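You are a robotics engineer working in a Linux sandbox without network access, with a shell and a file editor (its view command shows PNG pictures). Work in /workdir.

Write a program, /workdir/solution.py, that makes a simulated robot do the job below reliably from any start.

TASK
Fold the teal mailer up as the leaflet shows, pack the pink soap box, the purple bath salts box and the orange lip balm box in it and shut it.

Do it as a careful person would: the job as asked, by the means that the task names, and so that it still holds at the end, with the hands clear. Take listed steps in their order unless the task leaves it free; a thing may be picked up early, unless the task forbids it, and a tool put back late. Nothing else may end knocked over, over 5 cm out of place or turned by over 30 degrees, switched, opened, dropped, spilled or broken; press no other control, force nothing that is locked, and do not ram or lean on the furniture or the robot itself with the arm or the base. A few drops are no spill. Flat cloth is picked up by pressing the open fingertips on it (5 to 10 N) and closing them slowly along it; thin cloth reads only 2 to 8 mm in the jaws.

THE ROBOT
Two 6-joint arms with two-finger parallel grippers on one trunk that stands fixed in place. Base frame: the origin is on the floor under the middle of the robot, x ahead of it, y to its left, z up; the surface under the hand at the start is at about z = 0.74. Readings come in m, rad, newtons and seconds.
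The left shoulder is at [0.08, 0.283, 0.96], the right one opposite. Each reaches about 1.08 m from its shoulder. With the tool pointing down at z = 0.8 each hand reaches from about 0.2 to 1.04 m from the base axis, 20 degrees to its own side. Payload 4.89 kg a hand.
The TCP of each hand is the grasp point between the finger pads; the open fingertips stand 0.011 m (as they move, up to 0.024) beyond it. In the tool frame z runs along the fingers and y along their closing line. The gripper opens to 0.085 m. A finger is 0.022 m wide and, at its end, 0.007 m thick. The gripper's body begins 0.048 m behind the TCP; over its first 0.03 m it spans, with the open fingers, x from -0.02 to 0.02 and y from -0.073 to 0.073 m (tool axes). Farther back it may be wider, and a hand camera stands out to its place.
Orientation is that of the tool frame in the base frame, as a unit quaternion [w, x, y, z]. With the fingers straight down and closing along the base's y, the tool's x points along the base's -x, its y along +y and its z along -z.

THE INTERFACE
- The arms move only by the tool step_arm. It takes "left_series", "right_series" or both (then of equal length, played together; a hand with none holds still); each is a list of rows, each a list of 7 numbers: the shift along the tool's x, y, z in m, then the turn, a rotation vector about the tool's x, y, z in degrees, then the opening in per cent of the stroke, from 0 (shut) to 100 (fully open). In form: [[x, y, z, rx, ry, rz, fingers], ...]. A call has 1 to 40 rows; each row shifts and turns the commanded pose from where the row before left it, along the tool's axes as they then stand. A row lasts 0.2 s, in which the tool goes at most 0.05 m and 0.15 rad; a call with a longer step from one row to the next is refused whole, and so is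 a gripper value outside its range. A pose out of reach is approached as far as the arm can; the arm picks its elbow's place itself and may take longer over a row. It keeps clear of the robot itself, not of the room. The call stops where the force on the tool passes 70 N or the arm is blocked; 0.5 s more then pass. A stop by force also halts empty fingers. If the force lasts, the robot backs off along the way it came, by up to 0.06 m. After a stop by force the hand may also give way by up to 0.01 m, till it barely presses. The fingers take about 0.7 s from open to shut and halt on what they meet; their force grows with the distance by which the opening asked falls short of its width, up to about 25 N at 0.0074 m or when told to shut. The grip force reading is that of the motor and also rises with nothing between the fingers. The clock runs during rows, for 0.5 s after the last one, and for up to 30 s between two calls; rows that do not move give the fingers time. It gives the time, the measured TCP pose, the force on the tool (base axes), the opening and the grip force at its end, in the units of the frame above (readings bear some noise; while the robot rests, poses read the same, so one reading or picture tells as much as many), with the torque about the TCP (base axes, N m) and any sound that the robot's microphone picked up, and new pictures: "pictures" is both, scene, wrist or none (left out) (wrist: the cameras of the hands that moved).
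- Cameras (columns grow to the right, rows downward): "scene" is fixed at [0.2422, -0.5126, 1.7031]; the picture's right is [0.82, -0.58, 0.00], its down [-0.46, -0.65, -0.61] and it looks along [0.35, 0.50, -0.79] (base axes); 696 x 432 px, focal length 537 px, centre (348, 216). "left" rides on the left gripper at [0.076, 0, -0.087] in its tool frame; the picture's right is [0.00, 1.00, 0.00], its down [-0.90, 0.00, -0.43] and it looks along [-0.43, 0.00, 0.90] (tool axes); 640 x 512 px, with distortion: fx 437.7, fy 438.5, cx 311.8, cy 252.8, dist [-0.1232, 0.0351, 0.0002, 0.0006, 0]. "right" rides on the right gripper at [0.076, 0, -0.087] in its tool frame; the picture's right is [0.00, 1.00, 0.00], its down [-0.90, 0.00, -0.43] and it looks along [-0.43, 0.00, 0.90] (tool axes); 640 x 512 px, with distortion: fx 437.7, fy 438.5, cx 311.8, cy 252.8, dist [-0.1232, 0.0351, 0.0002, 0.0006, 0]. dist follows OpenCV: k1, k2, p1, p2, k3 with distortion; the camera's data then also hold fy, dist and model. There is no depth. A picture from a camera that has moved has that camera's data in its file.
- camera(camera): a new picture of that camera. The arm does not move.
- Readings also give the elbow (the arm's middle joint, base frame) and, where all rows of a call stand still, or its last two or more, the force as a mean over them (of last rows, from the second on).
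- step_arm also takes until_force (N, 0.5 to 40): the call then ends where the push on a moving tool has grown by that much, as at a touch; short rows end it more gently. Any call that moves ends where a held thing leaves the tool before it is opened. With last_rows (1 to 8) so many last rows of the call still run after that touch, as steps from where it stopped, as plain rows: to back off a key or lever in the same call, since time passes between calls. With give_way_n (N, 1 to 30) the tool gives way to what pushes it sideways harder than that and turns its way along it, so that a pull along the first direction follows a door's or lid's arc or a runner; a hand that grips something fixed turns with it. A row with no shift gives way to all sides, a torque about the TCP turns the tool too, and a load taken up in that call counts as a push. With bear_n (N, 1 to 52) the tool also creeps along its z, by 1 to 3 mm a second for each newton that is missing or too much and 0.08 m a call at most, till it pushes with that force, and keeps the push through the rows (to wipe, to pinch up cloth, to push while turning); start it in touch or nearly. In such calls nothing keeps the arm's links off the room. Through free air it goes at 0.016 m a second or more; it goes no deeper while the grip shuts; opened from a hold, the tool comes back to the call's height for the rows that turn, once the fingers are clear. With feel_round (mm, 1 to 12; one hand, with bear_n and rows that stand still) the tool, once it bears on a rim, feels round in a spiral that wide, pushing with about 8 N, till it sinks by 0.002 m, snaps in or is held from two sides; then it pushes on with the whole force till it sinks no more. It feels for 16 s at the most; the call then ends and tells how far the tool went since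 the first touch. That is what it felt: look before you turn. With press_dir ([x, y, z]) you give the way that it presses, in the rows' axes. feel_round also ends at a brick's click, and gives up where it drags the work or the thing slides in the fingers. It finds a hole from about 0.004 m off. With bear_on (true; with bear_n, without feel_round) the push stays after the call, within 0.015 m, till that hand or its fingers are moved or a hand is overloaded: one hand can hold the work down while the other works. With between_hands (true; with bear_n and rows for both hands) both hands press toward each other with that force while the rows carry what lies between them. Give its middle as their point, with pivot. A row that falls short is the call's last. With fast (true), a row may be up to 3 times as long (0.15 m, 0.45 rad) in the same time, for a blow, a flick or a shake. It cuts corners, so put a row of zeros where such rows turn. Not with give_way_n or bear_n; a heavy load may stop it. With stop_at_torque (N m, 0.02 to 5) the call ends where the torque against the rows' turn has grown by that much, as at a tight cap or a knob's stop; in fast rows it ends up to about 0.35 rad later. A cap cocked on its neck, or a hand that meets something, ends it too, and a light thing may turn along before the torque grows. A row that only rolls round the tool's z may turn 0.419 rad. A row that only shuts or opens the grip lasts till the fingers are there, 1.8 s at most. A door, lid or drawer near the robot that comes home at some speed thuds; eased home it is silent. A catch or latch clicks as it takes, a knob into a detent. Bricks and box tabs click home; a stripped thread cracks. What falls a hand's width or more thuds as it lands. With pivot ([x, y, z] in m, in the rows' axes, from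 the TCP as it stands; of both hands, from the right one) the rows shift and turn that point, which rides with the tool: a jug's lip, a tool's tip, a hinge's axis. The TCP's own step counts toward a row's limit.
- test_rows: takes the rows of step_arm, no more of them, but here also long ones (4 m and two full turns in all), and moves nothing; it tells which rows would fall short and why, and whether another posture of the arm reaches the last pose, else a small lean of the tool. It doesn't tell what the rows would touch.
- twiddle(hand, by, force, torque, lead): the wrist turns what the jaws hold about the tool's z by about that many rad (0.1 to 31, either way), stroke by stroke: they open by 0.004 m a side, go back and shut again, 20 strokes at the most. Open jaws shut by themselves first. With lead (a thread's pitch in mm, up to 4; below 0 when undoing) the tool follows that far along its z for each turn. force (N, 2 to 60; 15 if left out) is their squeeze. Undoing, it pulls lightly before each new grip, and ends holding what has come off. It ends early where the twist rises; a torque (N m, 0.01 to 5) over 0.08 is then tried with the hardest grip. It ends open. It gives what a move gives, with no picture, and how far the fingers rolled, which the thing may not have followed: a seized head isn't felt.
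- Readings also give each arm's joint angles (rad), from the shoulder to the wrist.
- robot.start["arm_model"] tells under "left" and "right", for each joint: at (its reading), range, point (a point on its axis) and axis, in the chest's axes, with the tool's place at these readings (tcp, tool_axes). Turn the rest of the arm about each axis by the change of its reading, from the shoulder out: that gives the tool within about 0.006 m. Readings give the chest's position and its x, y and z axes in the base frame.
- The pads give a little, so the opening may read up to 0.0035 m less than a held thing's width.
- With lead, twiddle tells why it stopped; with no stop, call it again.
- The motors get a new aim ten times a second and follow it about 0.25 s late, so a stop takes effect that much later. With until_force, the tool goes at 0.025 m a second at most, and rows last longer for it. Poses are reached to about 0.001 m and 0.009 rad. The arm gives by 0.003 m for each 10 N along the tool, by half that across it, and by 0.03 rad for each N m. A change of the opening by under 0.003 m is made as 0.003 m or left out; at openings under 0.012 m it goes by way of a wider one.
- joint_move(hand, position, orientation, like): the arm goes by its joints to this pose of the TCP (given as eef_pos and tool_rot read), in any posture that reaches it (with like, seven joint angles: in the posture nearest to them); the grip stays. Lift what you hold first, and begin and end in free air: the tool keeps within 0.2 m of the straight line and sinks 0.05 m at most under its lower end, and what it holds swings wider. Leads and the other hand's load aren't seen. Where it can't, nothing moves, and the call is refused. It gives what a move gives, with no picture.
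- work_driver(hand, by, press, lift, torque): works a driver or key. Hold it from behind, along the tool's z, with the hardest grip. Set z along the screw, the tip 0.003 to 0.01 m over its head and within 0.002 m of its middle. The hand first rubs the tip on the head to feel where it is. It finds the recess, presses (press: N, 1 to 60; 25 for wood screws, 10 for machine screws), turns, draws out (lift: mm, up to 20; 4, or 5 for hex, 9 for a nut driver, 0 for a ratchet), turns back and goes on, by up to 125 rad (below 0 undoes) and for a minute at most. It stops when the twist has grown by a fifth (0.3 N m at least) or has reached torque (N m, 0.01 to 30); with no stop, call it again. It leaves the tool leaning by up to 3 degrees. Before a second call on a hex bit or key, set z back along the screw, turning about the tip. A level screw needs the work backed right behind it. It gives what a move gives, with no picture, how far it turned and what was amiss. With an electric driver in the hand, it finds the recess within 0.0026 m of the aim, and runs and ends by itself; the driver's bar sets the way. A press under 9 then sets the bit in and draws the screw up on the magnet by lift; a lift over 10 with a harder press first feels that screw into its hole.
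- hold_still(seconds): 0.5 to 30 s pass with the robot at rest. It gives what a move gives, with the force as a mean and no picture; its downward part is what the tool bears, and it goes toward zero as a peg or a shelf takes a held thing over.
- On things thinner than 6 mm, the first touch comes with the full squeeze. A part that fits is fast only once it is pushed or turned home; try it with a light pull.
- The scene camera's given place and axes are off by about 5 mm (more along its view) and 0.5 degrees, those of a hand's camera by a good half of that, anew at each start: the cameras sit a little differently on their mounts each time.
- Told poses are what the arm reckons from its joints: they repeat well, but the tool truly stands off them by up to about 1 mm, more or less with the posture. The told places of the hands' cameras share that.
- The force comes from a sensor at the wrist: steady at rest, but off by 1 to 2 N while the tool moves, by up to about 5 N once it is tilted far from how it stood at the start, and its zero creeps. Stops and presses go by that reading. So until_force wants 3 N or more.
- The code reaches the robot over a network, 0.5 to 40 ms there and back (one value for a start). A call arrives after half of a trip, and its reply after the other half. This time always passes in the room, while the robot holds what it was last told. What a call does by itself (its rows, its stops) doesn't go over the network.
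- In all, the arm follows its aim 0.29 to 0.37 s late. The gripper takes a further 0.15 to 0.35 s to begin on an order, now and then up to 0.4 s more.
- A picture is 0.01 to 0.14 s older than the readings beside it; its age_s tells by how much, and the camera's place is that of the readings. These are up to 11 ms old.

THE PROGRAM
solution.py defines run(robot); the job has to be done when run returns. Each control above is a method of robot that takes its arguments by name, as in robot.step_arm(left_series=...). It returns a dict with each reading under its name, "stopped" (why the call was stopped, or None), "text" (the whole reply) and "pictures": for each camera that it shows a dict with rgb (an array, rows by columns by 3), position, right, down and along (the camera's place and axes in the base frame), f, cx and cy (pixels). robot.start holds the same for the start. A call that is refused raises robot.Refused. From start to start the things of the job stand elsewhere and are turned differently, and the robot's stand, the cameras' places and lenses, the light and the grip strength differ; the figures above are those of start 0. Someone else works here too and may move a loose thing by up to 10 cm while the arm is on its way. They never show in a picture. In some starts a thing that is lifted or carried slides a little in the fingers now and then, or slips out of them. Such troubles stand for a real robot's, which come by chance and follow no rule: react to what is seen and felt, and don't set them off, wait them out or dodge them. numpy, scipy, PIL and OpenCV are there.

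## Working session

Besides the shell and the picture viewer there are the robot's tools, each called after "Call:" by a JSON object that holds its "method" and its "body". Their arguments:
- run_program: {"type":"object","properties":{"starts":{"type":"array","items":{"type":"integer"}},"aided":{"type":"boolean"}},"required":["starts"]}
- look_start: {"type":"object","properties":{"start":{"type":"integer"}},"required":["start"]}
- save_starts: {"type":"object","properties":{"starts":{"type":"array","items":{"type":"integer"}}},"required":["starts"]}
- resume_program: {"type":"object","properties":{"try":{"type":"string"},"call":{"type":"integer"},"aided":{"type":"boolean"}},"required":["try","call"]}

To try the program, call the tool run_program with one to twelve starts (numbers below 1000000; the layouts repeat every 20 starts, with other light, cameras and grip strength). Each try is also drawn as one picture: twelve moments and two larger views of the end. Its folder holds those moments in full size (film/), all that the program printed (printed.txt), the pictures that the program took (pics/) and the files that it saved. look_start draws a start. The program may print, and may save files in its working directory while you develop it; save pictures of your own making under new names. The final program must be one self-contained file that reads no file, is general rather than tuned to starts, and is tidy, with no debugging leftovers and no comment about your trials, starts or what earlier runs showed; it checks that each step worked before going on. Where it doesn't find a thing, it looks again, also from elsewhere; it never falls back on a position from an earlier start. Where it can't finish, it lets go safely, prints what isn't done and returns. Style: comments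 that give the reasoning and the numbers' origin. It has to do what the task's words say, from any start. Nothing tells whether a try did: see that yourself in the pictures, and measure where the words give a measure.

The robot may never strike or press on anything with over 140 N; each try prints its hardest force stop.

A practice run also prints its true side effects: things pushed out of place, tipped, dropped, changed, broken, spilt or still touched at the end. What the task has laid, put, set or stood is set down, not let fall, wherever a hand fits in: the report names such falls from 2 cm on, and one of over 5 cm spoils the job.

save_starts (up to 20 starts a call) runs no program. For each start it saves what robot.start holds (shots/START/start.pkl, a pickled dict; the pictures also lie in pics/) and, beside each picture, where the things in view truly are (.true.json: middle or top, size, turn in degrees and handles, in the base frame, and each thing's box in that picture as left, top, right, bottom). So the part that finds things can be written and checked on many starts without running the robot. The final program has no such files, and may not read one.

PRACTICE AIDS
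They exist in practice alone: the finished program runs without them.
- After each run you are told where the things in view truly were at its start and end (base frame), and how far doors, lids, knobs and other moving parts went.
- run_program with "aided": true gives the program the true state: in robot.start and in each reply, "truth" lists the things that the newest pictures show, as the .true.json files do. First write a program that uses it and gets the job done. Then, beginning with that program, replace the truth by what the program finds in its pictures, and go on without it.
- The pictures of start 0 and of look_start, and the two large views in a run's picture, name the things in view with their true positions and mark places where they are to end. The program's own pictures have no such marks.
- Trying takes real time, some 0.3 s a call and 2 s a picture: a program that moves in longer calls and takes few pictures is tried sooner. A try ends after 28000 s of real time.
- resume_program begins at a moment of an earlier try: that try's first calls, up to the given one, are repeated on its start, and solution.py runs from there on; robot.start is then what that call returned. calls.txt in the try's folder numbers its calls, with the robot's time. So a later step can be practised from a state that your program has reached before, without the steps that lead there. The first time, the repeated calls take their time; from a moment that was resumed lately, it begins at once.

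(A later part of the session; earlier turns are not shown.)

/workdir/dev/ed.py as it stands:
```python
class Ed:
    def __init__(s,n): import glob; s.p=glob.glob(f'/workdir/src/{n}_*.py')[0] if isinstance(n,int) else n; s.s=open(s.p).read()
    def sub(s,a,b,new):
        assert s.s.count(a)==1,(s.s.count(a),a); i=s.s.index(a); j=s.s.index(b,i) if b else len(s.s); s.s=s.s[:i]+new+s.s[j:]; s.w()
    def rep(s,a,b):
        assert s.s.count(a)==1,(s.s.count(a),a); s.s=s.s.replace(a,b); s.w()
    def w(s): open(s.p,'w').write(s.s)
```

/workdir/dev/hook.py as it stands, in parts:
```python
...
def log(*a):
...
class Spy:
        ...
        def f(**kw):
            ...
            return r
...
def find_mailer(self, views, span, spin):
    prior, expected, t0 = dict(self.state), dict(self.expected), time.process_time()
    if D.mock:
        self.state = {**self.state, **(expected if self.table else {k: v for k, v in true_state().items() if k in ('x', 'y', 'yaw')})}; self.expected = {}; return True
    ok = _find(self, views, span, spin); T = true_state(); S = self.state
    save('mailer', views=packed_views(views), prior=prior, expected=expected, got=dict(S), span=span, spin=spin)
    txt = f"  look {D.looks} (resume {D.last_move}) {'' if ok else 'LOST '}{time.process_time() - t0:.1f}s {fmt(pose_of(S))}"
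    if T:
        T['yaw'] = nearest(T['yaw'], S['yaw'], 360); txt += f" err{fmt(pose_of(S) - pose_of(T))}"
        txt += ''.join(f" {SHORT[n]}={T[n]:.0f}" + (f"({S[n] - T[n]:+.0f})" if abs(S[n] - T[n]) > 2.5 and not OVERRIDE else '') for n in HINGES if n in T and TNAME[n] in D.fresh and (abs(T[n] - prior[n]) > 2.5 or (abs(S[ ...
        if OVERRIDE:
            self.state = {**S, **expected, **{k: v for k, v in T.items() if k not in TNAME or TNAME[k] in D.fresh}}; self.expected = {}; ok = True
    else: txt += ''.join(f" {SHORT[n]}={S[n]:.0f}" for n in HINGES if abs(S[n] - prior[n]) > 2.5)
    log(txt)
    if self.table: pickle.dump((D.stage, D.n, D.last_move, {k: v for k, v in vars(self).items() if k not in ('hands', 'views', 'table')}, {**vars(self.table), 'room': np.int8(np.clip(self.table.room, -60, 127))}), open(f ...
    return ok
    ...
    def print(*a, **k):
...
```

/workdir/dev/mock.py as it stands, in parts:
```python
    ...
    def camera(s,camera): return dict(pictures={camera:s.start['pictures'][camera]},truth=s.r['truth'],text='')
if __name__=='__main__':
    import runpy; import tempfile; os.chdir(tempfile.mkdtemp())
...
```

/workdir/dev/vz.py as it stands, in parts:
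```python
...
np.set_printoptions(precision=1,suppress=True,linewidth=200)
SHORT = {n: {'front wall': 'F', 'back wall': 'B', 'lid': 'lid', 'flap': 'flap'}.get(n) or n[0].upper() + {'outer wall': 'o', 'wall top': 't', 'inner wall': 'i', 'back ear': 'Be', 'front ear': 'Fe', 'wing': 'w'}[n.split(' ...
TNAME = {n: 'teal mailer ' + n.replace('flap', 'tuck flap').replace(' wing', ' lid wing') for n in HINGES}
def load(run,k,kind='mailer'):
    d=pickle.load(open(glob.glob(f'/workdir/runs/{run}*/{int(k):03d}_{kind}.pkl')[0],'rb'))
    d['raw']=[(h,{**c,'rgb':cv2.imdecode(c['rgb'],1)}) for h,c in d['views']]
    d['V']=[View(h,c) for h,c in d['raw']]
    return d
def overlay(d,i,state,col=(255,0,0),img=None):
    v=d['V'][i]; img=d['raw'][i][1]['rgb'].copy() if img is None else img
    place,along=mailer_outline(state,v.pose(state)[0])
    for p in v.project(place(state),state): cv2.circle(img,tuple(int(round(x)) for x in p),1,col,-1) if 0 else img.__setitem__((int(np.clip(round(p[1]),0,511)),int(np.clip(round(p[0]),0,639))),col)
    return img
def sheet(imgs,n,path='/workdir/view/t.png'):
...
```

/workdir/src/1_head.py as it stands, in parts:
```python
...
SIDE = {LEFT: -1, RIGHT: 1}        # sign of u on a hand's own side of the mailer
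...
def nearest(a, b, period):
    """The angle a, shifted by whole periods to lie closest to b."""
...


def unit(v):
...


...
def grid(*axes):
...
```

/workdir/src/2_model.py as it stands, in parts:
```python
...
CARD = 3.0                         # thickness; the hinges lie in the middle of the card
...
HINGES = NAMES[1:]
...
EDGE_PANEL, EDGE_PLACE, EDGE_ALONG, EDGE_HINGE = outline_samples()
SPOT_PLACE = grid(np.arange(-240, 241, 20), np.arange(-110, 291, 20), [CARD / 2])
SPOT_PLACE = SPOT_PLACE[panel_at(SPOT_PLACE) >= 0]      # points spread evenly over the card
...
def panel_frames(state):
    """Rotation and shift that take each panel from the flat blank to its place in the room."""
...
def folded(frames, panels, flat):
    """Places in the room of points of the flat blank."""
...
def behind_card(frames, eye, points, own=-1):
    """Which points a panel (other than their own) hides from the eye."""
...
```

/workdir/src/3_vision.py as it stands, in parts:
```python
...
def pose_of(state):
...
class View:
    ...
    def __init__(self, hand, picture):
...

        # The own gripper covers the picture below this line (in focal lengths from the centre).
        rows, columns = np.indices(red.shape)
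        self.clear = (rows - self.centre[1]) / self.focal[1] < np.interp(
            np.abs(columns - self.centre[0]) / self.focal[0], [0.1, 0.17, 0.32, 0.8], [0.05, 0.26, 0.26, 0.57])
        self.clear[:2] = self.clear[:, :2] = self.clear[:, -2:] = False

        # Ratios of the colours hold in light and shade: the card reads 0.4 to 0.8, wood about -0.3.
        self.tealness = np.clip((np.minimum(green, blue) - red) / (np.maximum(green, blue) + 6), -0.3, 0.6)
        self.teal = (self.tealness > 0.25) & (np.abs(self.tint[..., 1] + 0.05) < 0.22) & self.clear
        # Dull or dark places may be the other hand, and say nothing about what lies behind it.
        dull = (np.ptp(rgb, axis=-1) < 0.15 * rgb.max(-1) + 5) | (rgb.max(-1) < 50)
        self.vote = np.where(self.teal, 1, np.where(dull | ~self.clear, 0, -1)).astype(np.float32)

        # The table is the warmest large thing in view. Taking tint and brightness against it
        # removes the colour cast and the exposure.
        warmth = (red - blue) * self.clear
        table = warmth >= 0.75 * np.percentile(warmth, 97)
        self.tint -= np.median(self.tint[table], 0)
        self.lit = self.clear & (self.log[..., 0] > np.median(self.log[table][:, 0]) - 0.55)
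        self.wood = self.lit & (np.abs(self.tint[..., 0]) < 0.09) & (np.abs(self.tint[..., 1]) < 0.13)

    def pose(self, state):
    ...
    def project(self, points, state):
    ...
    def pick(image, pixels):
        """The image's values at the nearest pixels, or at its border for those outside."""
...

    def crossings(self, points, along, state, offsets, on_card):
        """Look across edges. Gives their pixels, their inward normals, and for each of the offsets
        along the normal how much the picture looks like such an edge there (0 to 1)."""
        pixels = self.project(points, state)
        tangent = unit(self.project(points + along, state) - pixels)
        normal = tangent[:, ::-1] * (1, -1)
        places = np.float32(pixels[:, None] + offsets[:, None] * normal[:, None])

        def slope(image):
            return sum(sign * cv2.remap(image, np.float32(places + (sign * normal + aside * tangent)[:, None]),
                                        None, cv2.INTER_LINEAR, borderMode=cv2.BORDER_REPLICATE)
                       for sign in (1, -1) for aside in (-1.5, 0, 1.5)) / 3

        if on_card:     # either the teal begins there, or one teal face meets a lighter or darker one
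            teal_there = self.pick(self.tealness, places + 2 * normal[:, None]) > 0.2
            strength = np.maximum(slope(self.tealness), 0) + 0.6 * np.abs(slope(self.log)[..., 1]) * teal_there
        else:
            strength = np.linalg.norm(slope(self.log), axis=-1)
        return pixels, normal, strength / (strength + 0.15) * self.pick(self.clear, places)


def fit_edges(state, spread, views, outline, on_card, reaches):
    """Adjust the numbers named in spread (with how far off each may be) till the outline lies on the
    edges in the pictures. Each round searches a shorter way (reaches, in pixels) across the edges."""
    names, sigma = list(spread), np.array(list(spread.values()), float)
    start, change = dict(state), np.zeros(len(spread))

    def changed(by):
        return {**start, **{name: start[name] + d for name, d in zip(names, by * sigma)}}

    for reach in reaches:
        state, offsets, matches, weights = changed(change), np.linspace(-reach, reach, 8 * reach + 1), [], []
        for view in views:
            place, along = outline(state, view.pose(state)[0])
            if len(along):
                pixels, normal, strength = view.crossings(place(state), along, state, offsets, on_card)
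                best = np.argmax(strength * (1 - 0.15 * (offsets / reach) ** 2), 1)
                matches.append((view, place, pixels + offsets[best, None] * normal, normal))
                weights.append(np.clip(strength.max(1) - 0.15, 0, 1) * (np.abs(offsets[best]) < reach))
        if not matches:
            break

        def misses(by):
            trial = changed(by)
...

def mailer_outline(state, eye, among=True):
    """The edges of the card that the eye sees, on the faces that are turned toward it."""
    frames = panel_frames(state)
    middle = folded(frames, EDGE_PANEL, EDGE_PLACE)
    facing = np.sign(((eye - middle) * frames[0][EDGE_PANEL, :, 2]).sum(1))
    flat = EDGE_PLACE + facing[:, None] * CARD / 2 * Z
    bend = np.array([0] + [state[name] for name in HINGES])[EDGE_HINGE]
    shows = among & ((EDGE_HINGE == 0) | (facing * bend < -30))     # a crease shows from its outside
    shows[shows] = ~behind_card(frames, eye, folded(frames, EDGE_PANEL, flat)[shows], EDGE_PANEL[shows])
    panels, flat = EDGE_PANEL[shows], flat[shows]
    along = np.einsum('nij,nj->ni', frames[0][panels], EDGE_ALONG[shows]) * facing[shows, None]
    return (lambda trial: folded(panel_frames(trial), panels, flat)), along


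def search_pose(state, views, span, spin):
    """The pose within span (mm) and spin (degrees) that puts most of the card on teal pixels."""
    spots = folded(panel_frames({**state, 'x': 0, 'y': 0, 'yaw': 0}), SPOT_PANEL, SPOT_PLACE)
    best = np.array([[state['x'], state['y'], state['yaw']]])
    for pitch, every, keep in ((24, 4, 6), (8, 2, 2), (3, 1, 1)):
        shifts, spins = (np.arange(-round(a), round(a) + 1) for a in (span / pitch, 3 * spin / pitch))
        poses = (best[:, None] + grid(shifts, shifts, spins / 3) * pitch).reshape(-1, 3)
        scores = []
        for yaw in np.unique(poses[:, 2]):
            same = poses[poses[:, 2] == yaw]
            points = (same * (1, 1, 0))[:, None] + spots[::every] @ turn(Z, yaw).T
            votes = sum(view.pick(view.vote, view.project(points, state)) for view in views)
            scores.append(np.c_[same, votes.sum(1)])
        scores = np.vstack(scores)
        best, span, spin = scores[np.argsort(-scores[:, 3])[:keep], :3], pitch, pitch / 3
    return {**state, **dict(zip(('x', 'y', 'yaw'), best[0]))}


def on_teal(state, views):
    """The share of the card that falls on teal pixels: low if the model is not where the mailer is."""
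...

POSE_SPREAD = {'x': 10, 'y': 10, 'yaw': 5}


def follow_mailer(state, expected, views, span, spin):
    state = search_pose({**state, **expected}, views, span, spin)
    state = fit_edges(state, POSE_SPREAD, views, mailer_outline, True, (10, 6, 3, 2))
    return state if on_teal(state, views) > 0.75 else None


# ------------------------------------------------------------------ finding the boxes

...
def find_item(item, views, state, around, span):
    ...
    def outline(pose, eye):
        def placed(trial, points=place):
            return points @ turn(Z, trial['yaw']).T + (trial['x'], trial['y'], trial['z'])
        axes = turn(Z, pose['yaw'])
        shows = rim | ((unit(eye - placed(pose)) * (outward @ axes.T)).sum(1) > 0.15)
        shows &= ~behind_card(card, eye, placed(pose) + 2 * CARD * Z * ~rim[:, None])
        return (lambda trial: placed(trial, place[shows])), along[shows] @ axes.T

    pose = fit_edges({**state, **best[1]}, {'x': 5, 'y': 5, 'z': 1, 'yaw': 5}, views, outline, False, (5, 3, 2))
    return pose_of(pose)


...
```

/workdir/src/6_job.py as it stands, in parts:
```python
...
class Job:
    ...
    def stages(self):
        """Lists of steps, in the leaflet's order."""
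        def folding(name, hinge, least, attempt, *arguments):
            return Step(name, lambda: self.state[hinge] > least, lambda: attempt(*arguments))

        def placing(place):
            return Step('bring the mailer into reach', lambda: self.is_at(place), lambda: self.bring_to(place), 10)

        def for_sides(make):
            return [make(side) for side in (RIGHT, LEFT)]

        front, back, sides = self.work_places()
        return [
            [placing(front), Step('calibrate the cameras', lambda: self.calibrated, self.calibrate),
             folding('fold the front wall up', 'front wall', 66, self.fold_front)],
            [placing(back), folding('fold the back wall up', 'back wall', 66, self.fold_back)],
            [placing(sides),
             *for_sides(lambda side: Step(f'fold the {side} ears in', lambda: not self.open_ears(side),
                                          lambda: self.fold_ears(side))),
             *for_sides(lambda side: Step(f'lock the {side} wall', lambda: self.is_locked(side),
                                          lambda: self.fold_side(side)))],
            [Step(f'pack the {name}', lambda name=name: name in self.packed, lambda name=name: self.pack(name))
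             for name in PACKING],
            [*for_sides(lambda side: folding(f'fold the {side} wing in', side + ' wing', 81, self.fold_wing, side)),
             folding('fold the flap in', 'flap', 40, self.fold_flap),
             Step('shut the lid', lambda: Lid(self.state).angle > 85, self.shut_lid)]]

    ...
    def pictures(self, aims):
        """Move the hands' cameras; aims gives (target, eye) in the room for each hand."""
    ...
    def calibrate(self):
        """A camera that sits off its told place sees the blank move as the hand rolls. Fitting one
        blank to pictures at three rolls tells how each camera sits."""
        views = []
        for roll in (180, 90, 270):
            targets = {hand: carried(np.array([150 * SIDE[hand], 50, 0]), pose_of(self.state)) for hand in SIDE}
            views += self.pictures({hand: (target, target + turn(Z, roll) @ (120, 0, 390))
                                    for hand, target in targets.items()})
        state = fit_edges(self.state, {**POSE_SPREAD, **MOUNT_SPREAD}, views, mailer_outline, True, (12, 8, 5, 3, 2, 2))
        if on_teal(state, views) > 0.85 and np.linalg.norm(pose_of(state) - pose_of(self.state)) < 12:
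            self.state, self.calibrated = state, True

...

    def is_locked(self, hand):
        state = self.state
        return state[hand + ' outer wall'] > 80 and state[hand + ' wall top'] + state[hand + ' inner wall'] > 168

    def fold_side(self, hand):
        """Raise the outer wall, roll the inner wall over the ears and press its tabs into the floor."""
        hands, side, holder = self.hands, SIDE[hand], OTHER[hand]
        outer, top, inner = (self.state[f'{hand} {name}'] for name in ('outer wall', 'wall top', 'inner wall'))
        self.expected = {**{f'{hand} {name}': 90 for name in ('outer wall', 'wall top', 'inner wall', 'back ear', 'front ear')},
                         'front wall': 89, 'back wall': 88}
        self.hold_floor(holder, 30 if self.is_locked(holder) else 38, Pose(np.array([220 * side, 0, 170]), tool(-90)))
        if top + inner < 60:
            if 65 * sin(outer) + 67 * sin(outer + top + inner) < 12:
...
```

View /workdir/view/t.png

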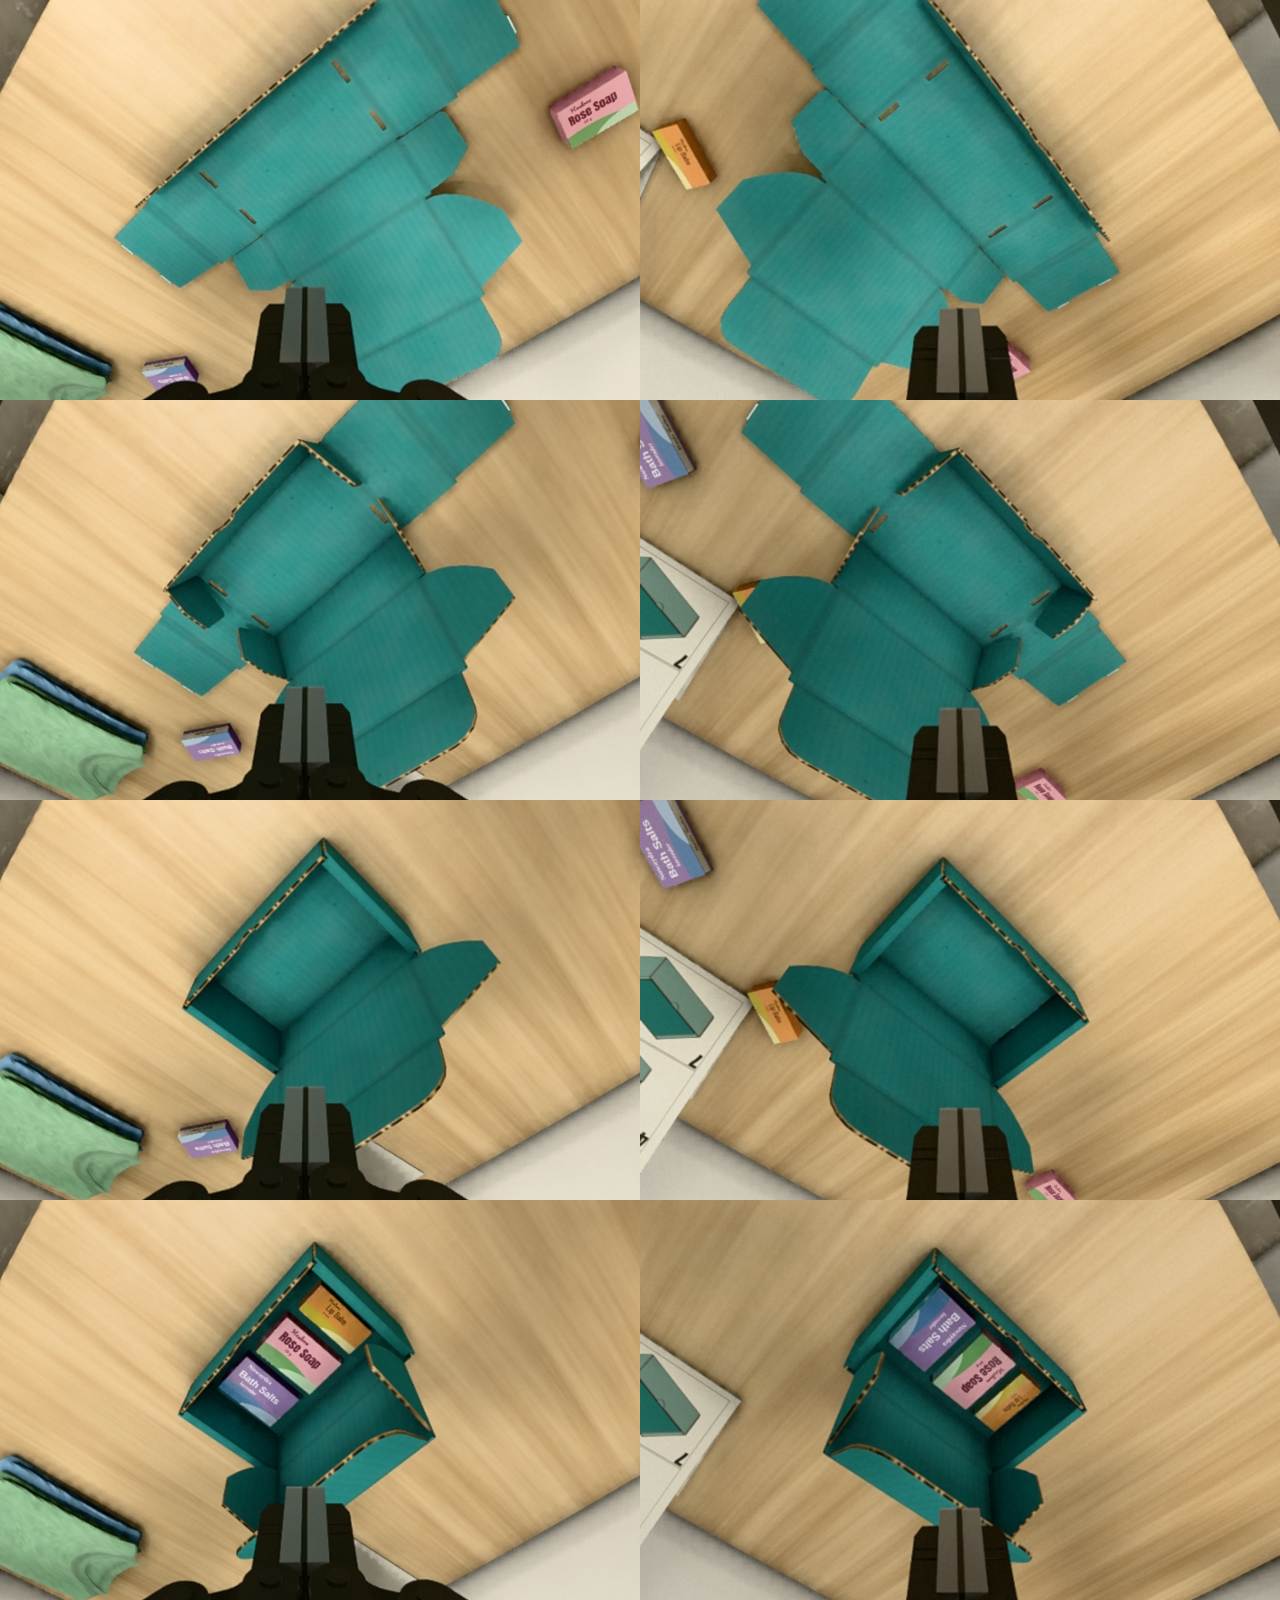

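```bash
cd /workdir; cat > /tmp/e.py <<'EOF'
exec(open('/workdir/dev/ed.py').read())
e=Ed(3)
e.sub("POSE_SPREAD = {","# ------------------------------------------------------------------ finding the boxes",'''def agreement(state, views):
    """How well the model explains the pictures: teal within its silhouette, and edges along its outline."""
    corners, score = folded(panel_frames(state), EDGE_PANEL, EDGE_PLACE), 0
    for view in views:
        silhouette = np.zeros(view.coarse_vote.shape, np.uint8)
        for outline in np.split(np.int32(4 * view.project(corners, state)), EDGE_SPLIT):
            cv2.fillPoly(silhouette, [outline], 1, shift=3)
        score += 0.06 * (view.coarse_vote * silhouette).sum()
        place, along = mailer_outline(state, view.pose(state)[0])
        if len(along):
            pixels, _, strength = view.crossings(place(state), along, state, np.array([-2.5, -1, 0, 1, 2.5]), True)
            score += (strength * (0.85, 1, 1, 1, 0.85)).max(1).sum() - 0.25 * view.pick(view.clear, pixels).sum()
    return score


def is_locked(state, side):
    return state[side + ' outer wall'] > 80 and state[side + ' wall top'] + state[side + ' inner wall'] > 168


def free_hinges(state):
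    """All but the ears that a locked wall hides."""
    return [name for name in HINGES if not (name.endswith('ear') and is_locked(state, name.split()[0]))]


# Ways to vary the model: by how much each number changes in a step, which moves edges by about 5 mm.
# Some turn one panel and keep the slope of the next.
POSE_MOVES = [{'x': 4}, {'y': 4}, {'yaw': 2}]
HINGE_MOVES = [{'front wall': 4}, {'back wall': 2}, {'back wall': 4, 'lid': -4}, {'lid': 2}, {'flap': 5}] + [
    {f'{side} {name}': step for name, step in move.items()} for side in SIDE for move in (
        {'outer wall': 3}, {'wall top': 2.5, 'inner wall': 2.5}, {'outer wall': 4, 'wall top': -2, 'inner wall': -2},
        {'back ear': 5}, {'front ear': 5}, {'wing': 5})]
POSE_SPREAD = {'x': 10, 'y': 10, 'yaw': 5}


def improve(state, views, moves, reach):
    """Try each move by up to `reach` steps either way, and keep what agrees clearly better."""
    best = agreement(state, views)
    for move in moves:
        if not set(move) <= {*POSE_SPREAD, *free_hinges(state)}:
            continue
        start = state
        for count in range(-reach, reach + 1):
            trial = {**start, **{name: start[name] + count * step for name, step in move.items()}}
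            if count and all(-20 < trial[name] < 115 for name in move if name in HINGES):
                score = agreement(trial, views)
                if score > best + (2 if state is start else 0):
                    state, best = trial, score
    return state


def follow_mailer(state, expected, views, span, spin):
    """Fit pose and hinges, starting both from what the last step should have made of the mailer and
    from what it was before. Gives None if neither comes to lie on the teal in the pictures."""
    changing = [move for move in HINGE_MOVES if set(move) & set(expected)]
    fits = []
    for guess in [{**state, **expected}] + [state] * bool(changing):
        guess = search_pose(guess, views, span, spin)
        for moves, reach in ((POSE_MOVES, 5), (changing, 12), (POSE_MOVES, 3), (changing, 30)):
            guess = improve(guess, views, moves, reach)
        fits.append(fit_edges(guess, POSE_SPREAD, views, mailer_outline, True, (6, 3)))
    state = improve(max(fits, key=lambda fit: agreement(fit, views)), views, HINGE_MOVES, 24)
    state = fit_edges(state, {**POSE_SPREAD, **dict.fromkeys(free_hinges(state), 3)}, views, mailer_outline, True, (5, 3, 2, 2))
    return state if on_teal(state, views) > 0.6 else None


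''')
e.rep("""        self.vote = np.where(self.teal, 1, np.where(dull | ~self.clear, 0, -1)).astype(np.float32)
""","""        self.vote = np.where(self.teal, 1, np.where(dull | ~self.clear, 0, -1)).astype(np.float32)
        self.coarse_vote = self.vote[::2, ::2].copy()
""")
e=Ed(2)
e.rep("SPOT_PLACE = grid(","EDGE_SPLIT = np.flatnonzero(np.diff(EDGE_PANEL)) + 1    # where the next panel's outline begins\nSPOT_PLACE = grid(")
EOF
python3 /tmp/e.py
cat > dev/vt.py <<'EOF'
"""vt RUN[:k,k..] ... : offline test of follow_mailer"""
exec(open('/workdir/dev/vz.py').read())
import os
from multiprocessing import Pool
def one(a):
    run,k=a; d=load(run,k); t=time.process_time(); T=d['T']
    prior=d['prior']; exp=d['expected']
    if 'NOEXP' in os.environ: exp={n:(prior[n] if n in HINGES else v) for n,v in exp.items()}
    S=follow_mailer(prior,exp,d['V'],d['span'],d['spin']); t=time.process_time()-t
    if S is None: return f'{run}:{k} LOST {t:.1f}s',None
    pickle.dump(S,open(f'/tmp/fit_{run}_{k}.pkl','wb'))
    if not T: return f'{run}:{k} {t:.1f}s '+' '.join(f'{SHORT[n]}={S[n]:.0f}' for n in HINGES if abs(S[n]-d['got'][n])>3)+f" d{pose_of(S)-pose_of(d['got'])}",None
    T['yaw']=nearest(T['yaw'],S['yaw'],360); e=pose_of(S)-pose_of(T); bad=[]
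    for n in free_hinges(S):
        if n in T and TNAME[n] in d['fresh'] and 'top' not in n:
            a,b=S[n],T[n]
            if 'inner' in n: m=n.replace('inner wall','wall top'); a+=S[m]; b+=T.get(m,0)
            if abs(a-b)>float(os.environ.get('TOL',3.5)): bad.append(f'{SHORT[n]}={b:.0f}({a-b:+.0f})')
    tilt=d['truth']['teal mailer'].get('tilt')
    line=f"{run[:3]}_{run[9:]}:{k} {t:.1f}s e({e[0]:.0f} {e[1]:.0f} {e[2]:.1f}) "+' '.join(bad)+(f' TILT{tilt}' if tilt else '')
    return (line if bad or np.abs(e*(1,1,2)).max()>(3 if prior['left',0] else 6) or 'ALL' in os.environ else None),t
if __name__=='__main__':
    jobs=[]
    for a in sys.argv[1:]:
        run,*ks=a.split(':')
        for r in sorted(glob.glob(f'/workdir/runs/{run}' if 'start' in run else f'/workdir/runs/{run}*')):
            jobs+=[(r.split('/')[-1],int(k)) for k in (ks[0].split(',') if ks else sorted(f.split('/')[-1][:3] for f in glob.glob(r+'/*_mailer.pkl')))]
    cv2.setNumThreads(1); ts=[]
    with Pool(2) as p:
        for l,t in p.imap(one,jobs):
            if l: print(l,flush=True)
            if t: ts.append(t)
    print(len(jobs),'looks; time mean',np.mean(ts).round(1),'max',np.max(ts).round(1))
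EOF
export OMP_NUM_THREADS=1 OPENBLAS_NUM_THREADS=1; time python3 dev/vt.py 060_start3
```

```text
060_3:1 9.3s e(-4 -5 0.2) LBe=0(-13)
060_3:6 3.1s e(-3 4 -0.1) F=0(-7) Lo=-0(-8) LBe=0(-17)
060_3:8 2.9s e(-3 4 -0.1) F=0(-8) Lo=-0(-9) LBe=0(-18)
060_3:9 2.8s e(2 3 -0.1) Ri=-0(+4)
060_3:11 3.4s e(-0 -1 -0.0) F=79(+7)
060_3:12 5.6s e(2 -1 0.1) F=79(+7) lid=1(-5) flap=14(-14) Lw=1(-14) Rw=0(-14)
060_3:13 4.5s e(1 -1 0.0) LFe=-1(+4)
060_3:14 3.4s e(1 -1 0.0) F=78(+10)
060_3:17 7.1s e(2 1 1.2) lid=-1(+9) Ri=179(+6) Rw=-1(+13)
060_3:18 6.5s e(1 -2 -0.2) Li=180(+6)
060_3:21 2.9s e(1 0 0.5) Ri=179(-14) RFe=90(-4)
060_3:23 2.9s e(1 -1 0.2) Li=180(+5) Ri=179(-15)
060_3:28 3.0s e(1 -1 0.3) Li=180(+5) Ri=179(-15)
060_3:31 2.9s e(1 -1 0.3) Li=180(-10) Ri=179(-15)
060_3:33 2.9s e(1 -1 0.3) Li=180(-9) Ri=179(-15)
060_3:36 2.9s e(1 -1 0.0) Li=179(+6) Ri=179(-15)
060_3:38 2.8s e(1 -1 0.1) Li=179(-10) Ri=179(-15)
060_3:39 3.7s e(1 1 0.4) Li=179(-12) Ri=179(-13) RFe=90(-4)
060_3:40 3.6s e(1 -1 0.0) Li=179(-9) Ri=179(-15)
060_3:41 4.0s e(1 1 0.6) Li=179(-12) Ri=179(-13) RFe=90(-5)
060_3:42 5.9s e(2 -1 -0.3) Li=179(-11) Lw=90(+10) Ri=179(-12) Rw=89(+9)
24 looks; time mean 4.1 max 9.3
real	0m54.308s
user	1m43.029s
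sys	0m0.511s
```

```bash
cd /workdir; cat > dev/vs.py <<'EOF'
"""vs RUN K [x0 y0 x1 y1 scale]: fit (red) and truth (yellow) overlays"""
exec(open('/workdir/dev/vz.py').read())
run,k=sys.argv[1],int(sys.argv[2]); d=load(run,k); S=pickle.load(open(glob.glob(f'/tmp/fit_{run}*_{k}.pkl')[0],'rb'))
T={**S,**{n:v for n,v in (d['T'] or {}).items() if n in HINGES and TNAME[n] in d['fresh']}}
print('agree fit',agreement(S,d['V']).round(1),'truth',agreement(T,d['V']).round(1))
ims=[]; sc=float(sys.argv[3]) if len(sys.argv)>3 else 1.6
for v,(h,c) in list(zip(d['V'],d['raw']))[:2]:
    im=cv2.resize(c['rgb'],None,fx=sc,fy=sc,interpolation=cv2.INTER_CUBIC)
    for st,col in ((T,(255,255,0)),(S,(255,0,0))):
        place,_=mailer_outline(st,v.pose(st)[0]); P=v.project(place(st),st)
        for p in P: cv2.circle(im,tuple(np.int32(((p+.5)*sc-.5)*8).tolist()),9,col,-1,cv2.LINE_AA,3)
    m=np.clip(P.mean(0),(210,180),(430,330))*sc
    ims.append(im[int(m[1]-180*sc):int(m[1]-180*sc)+int(360*sc),int(m[0]-210*sc):int(m[0]-210*sc)+int(420*sc)])
sheet(ims,2,sys.argv[4] if len(sys.argv)>4 else '/workdir/view/t.png')
EOF
python3 dev/vs.py 060_start3 12 1.8 view/a.png; python3 dev/vs.py 060_start3 21 1.8 view/b.png; python3 -c "
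import cv2,numpy as np
cv2.imwrite('view/t.png',np.vstack([cv2.imread('view/a.png'),cv2.imread('view/b.png')]))"
```

```text
agree fit 2684.8 truth 2627.5
agree fit 1397.5 truth 1376.3
```

View /workdir/view/t.png

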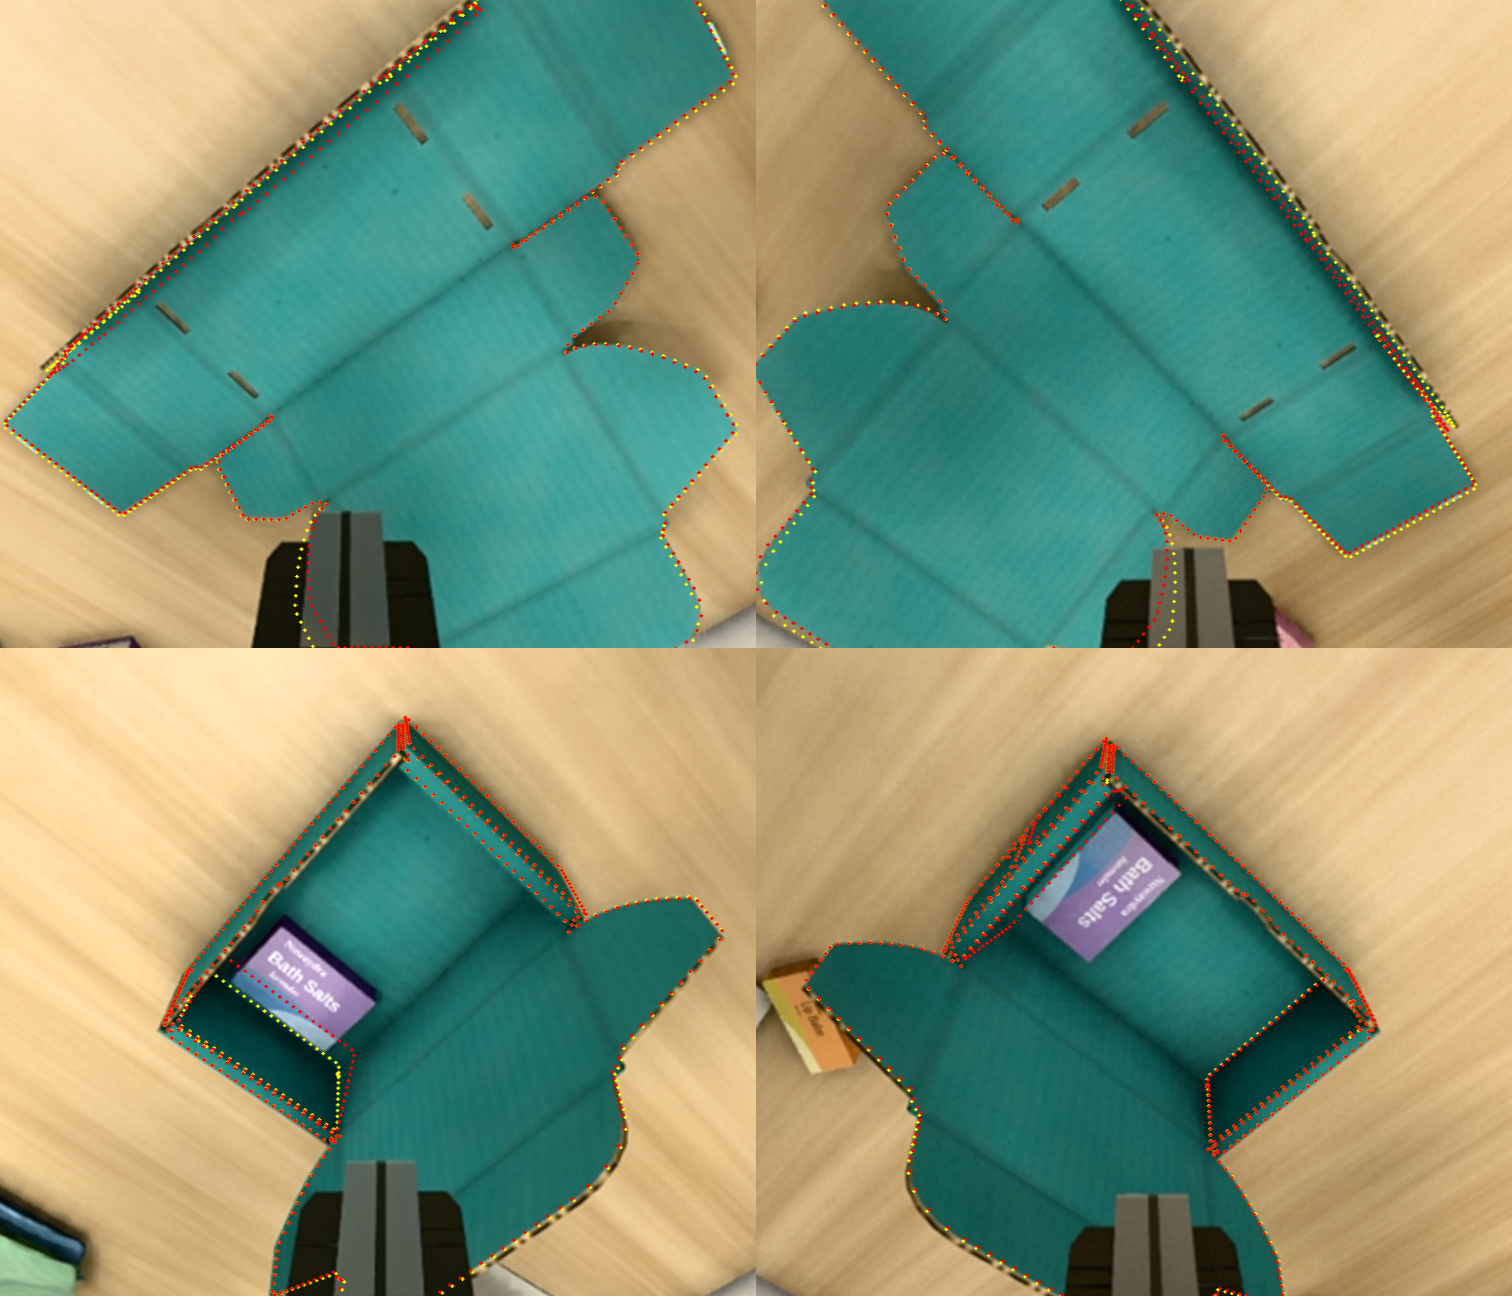

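```bash
cd /workdir; cat > /tmp/e.py <<'EOF'
exec(open('/workdir/dev/ed.py').read())
e=Ed(3)
e.sub("    def crossings(self","def fit_edges(",'''    def crossings(self, points, along, shading, state, offsets):
        """Look across edges. Gives their pixels, their inward normals, and for each of the offsets along the
        normal how much the picture looks like such an edge there (0 to 1). At an edge of the card the teal
        begins, or (weighted by shading) it gets lighter or darker; with no shading, any change of colour counts."""
        pixels = self.project(points, state)
        tangent = unit(self.project(points + along, state) - pixels)
        normal = tangent[:, ::-1] * (1, -1)
        places = np.float32(pixels[:, None] + offsets[:, None] * normal[:, None])

        def slope(image):
            return sum(sign * cv2.remap(image, np.float32(places + (sign * normal + aside * tangent)[:, None]),
                                        None, cv2.INTER_LINEAR, borderMode=cv2.BORDER_REPLICATE)
                       for sign in (1, -1) for aside in (-1, 1)) / 2

        if shading is None:
            strength = np.linalg.norm(slope(self.log), axis=-1)
        else:
            teal, light = np.moveaxis(slope(self.card), -1, 0)
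            teal_there = self.pick(self.card, places + 2 * normal[:, None])[..., 0] > 0.2
            strength = np.maximum(teal, 0) + shading[:, None] * np.abs(light) * teal_there
        return pixels, normal, strength / (strength + 0.15) * self.pick(self.clear, places)


''')
e.rep("""        self.tealness = np.clip((np.minimum(green, blue) - red) / (np.maximum(green, blue) + 6), -0.3, 0.6)
        self.teal = (self.tealness > 0.25) & (np.abs(self.tint[..., 1] + 0.05) < 0.22) & self.clear
""","""        tealness = np.clip((np.minimum(green, blue) - red) / (np.maximum(green, blue) + 6), -0.3, 0.6)
        teal = (tealness > 0.25) & (np.abs(self.tint[..., 1] + 0.05) < 0.22) & self.clear
        self.card = np.dstack([tealness, self.log[..., 1]])
""")
e.rep("np.where(self.teal, 1,","np.where(teal, 1,")
e.rep("def fit_edges(state, spread, views, outline, on_card, reaches):","def fit_edges(state, spread, views, outline, reaches):")
e.rep("""            place, along = outline(state, view.pose(state)[0])
            if len(along):
                pixels, normal, strength = view.crossings(place(state), along, state, offsets, on_card)""","""            place, along, shading = outline(state, view.pose(state)[0])
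            if len(along):
                pixels, normal, strength = view.crossings(place(state), along, shading, state, offsets)""")
e.sub("def mailer_outline(","def search_pose(",'''def mailer_outline(state, eye):
    """The edges of the card that the eye sees, on the faces that are turned toward it."""
    frames = panel_frames(state)
    toward = np.einsum('ni,nij->nj', unit(eye - folded(frames, EDGE_PANEL, EDGE_PLACE)), frames[0][EDGE_PANEL])
    facing = np.sign(toward[:, 2])
    flat = EDGE_PLACE + facing[:, None] * CARD / 2 * Z
    bend = np.array([0] + [state[name] for name in HINGES])[EDGE_HINGE]
    shows = (EDGE_HINGE == 0) | (facing * bend < -30)     # a crease shows from its outside
    shows[shows] = ~behind_card(frames, eye, folded(frames, EDGE_PANEL, flat)[shows], EDGE_PANEL[shows])
    # A cut that faces the eye shows the brown fluting, even against more teal.
    fluting = (EDGE_HINGE == 0) & ((toward * np.cross(EDGE_ALONG, Z)).sum(1) > 0.3)
    panels, flat = EDGE_PANEL[shows], flat[shows]
    along = np.einsum('nij,nj->ni', frames[0][panels], EDGE_ALONG[shows]) * facing[shows, None]
    return (lambda trial: folded(panel_frames(trial), panels, flat)), along, 0.4 * ~fluting[shows]


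''')
e.sub("def agreement(","# ------------------------------------------------------------------ finding the boxes",'''def agreement(state, views):
    """How well the model explains the pictures: teal within its silhouette, and edges along its outline.
    An edge in the picture counts once, however many of the model's lie on it. No card is under the table."""
    rim = folded(panel_frames(state), EDGE_PANEL, EDGE_PLACE)
    score = np.minimum(rim[:, 2], 0).sum()
    for view in views:
        silhouette = np.zeros(view.coarse_vote.shape, np.uint8)
        for outline in np.split(np.int32(4 * view.project(rim, state)), EDGE_SPLIT):
            cv2.fillPoly(silhouette, [outline], 1, shift=3)
        score += 0.04 * (view.coarse_vote * silhouette).sum()
        place, along, shading = mailer_outline(state, view.pose(state)[0])
        if len(along):
            pixels, _, strength = view.crossings(place(state), along, shading, state, np.array([-2.5, -1, 0, 1, 2.5]))
            gain = (strength * (0.8, 1, 1, 1, 0.8)).max(1) - np.where(shading, 0.2, 0.4) * view.pick(view.clear, pixels)
            score += (gain / cKDTree(pixels).query_ball_point(pixels, 3.5, return_length=True)).sum()
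    return score


def is_locked(state, side):
    return state[side + ' outer wall'] > 80 and state[side + ' wall top'] + state[side + ' inner wall'] > 166


# Ways to vary the model: by how much each number changes in a step, which moves edges by about 5 mm.
# Some turn one panel and keep the slope of the next.
POSE_MOVES = [{'x': 4}, {'y': 4}, {'yaw': 2}]
HINGE_MOVES = [{'front wall': 4}, {'back wall': 2}, {'back wall': 4, 'lid': -4}, {'lid': 2}, {'flap': 5}] + [
    {f'{side} {name}': step for name, step in move.items()} for side in SIDE for move in (
        {'outer wall': 3}, {'wall top': 2.5, 'inner wall': 2.5}, {'outer wall': 4, 'wall top': -2, 'inner wall': -2},
        {'back ear': 5}, {'front ear': 5}, {'wing': 5})]
POSE_SPREAD = {'x': 10, 'y': 10, 'yaw': 5}


def improve(state, views, moves, reach, margin=2):
    """Try each move by up to `reach` steps either way, and keep what agrees better by the margin."""
    best = agreement(state, views)
    for move in moves:
        start = state
        for count in range(-reach, reach + 1):
            trial = {**start, **{name: start[name] + count * step for name, step in move.items()}}
            if count and all(-20 < trial[name] < 115 for name in move if name in HINGES):
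                score = agreement(trial, views)
                if score > best + (margin if state is start else 0):
                    state, best = trial, score
    return state


def follow_mailer(state, expected, views, span, spin):
    """Fit pose and hinges, starting both from what the last step should have made of the mailer and
    from what it was before. Gives None if neither comes to lie on the teal in the pictures."""
    fixed = {f'{side} {name}' for side in SIDE if is_locked(state, side)      # a locked wall stays, and hides its ears
             for name in ('outer wall', 'wall top', 'inner wall', 'back ear', 'front ear')}
    moves = [move for move in HINGE_MOVES if not fixed & set(move)]
    changing = [move for move in moves if set(move) & set(expected)]
    spread = {**POSE_SPREAD, **{name: 4 if name in expected else 0.6 for name in HINGES if name not in fixed}}
    fits = []
    for guess in [{**state, **expected}] + [state] * bool(changing):
        guess = search_pose(guess, views, span, spin)
        for some, reach in ((POSE_MOVES, 5), (changing, 12), (POSE_MOVES, 3), (changing, 30)):
            guess = improve(guess, views, some, reach)
        fits.append(fit_edges(guess, spread, views, mailer_outline, (6, 4, 3)))
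    state = improve(max(fits, key=lambda fit: agreement(fit, views)), views, moves, 24, margin=8)
    state = fit_edges(state, spread, views, mailer_outline, (5, 3, 2, 2))
    return state if on_teal(state, views) > 0.6 else None


''')
e.rep("along[shows] @ axes.T\n","along[shows] @ axes.T, None\n")
e.rep("views, outline, False, (5, 3, 2))","views, outline, (5, 3, 2))")
e=Ed(6)
e.rep("mailer_outline, True, (12,","mailer_outline, (12,")
e.sub("    def is_locked(self, hand):","    def fold_side(","")
e.s=e.s.replace("self.is_locked(","is_locked(self.state, "); e.w()
e=Ed('/workdir/dev/vz.py'); e.rep("place,along=mailer","place,along,_=mailer")
e=Ed('/workdir/dev/vs.py'); e.rep("place,_=mailer","place,_,_=mailer"); e.rep(" and TNAME[n] in d['fresh']","")
e=Ed('/workdir/dev/vt.py'); e.rep("for n in free_hinges(S):","for n in [n for n in HINGES if not (n.endswith('ear') and is_locked(S,n.split()[0]))]:")
e.rep(" and TNAME[n] in d['fresh'] and"," and"); e.rep("({a-b:+.0f})')","({a-b:+.0f})'+'?'*(TNAME[n] not in d['fresh']))")
EOF
python3 /tmp/e.py; export OMP_NUM_THREADS=1 OPENBLAS_NUM_THREADS=1; time python3 dev/vt.py 060_start3
```

```text
060_3:1 9.2s e(-4 -6 0.1) Li=0(+4)?
060_3:11 3.9s e(-0 -1 0.0) F=79(+13)
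060_3:12 5.8s e(1 -1 0.1) flap=14(-12)
060_3:13 4.6s e(1 -1 0.1) B=76(+4) lid=9(-7)
060_3:14 3.2s e(1 -1 0.0) F=78(+13)
060_3:17 7.6s e(1 1 0.6) B=91(-5)? lid=-1(+7) Ri=179(-32)
060_3:42 3.9s e(2 -1 -0.4) flap=90(+21)? Rw=89(+10)
24 looks; time mean 3.5 max 9.2
real	0m45.550s
user	1m27.301s
sys	0m0.390s
```

```bash
cd /workdir; cat > dev/vv <<'EOF'
#!/bin/bash
# vv RUN K [RUN K ...] 
cd /workdir; i=0; while [ $# -gt 0 ]; do python3 dev/vs.py $1 $2 ${SC:-1.6} /tmp/v$i.png; i=$((i+1)); shift 2; done
python3 -c "
import cv2,numpy as np
cv2.imwrite('view/t.png',np.vstack([cv2.imread(f'/tmp/v{i}.png') for i in range($i)]))"
EOF
chmod +x dev/vv; SC=1.8 dev/vv 060_start3 14 060_start3 17
```

```text
agree fit 1639.3 truth 1617.6
agree fit 1180.0 truth 1190.9
```

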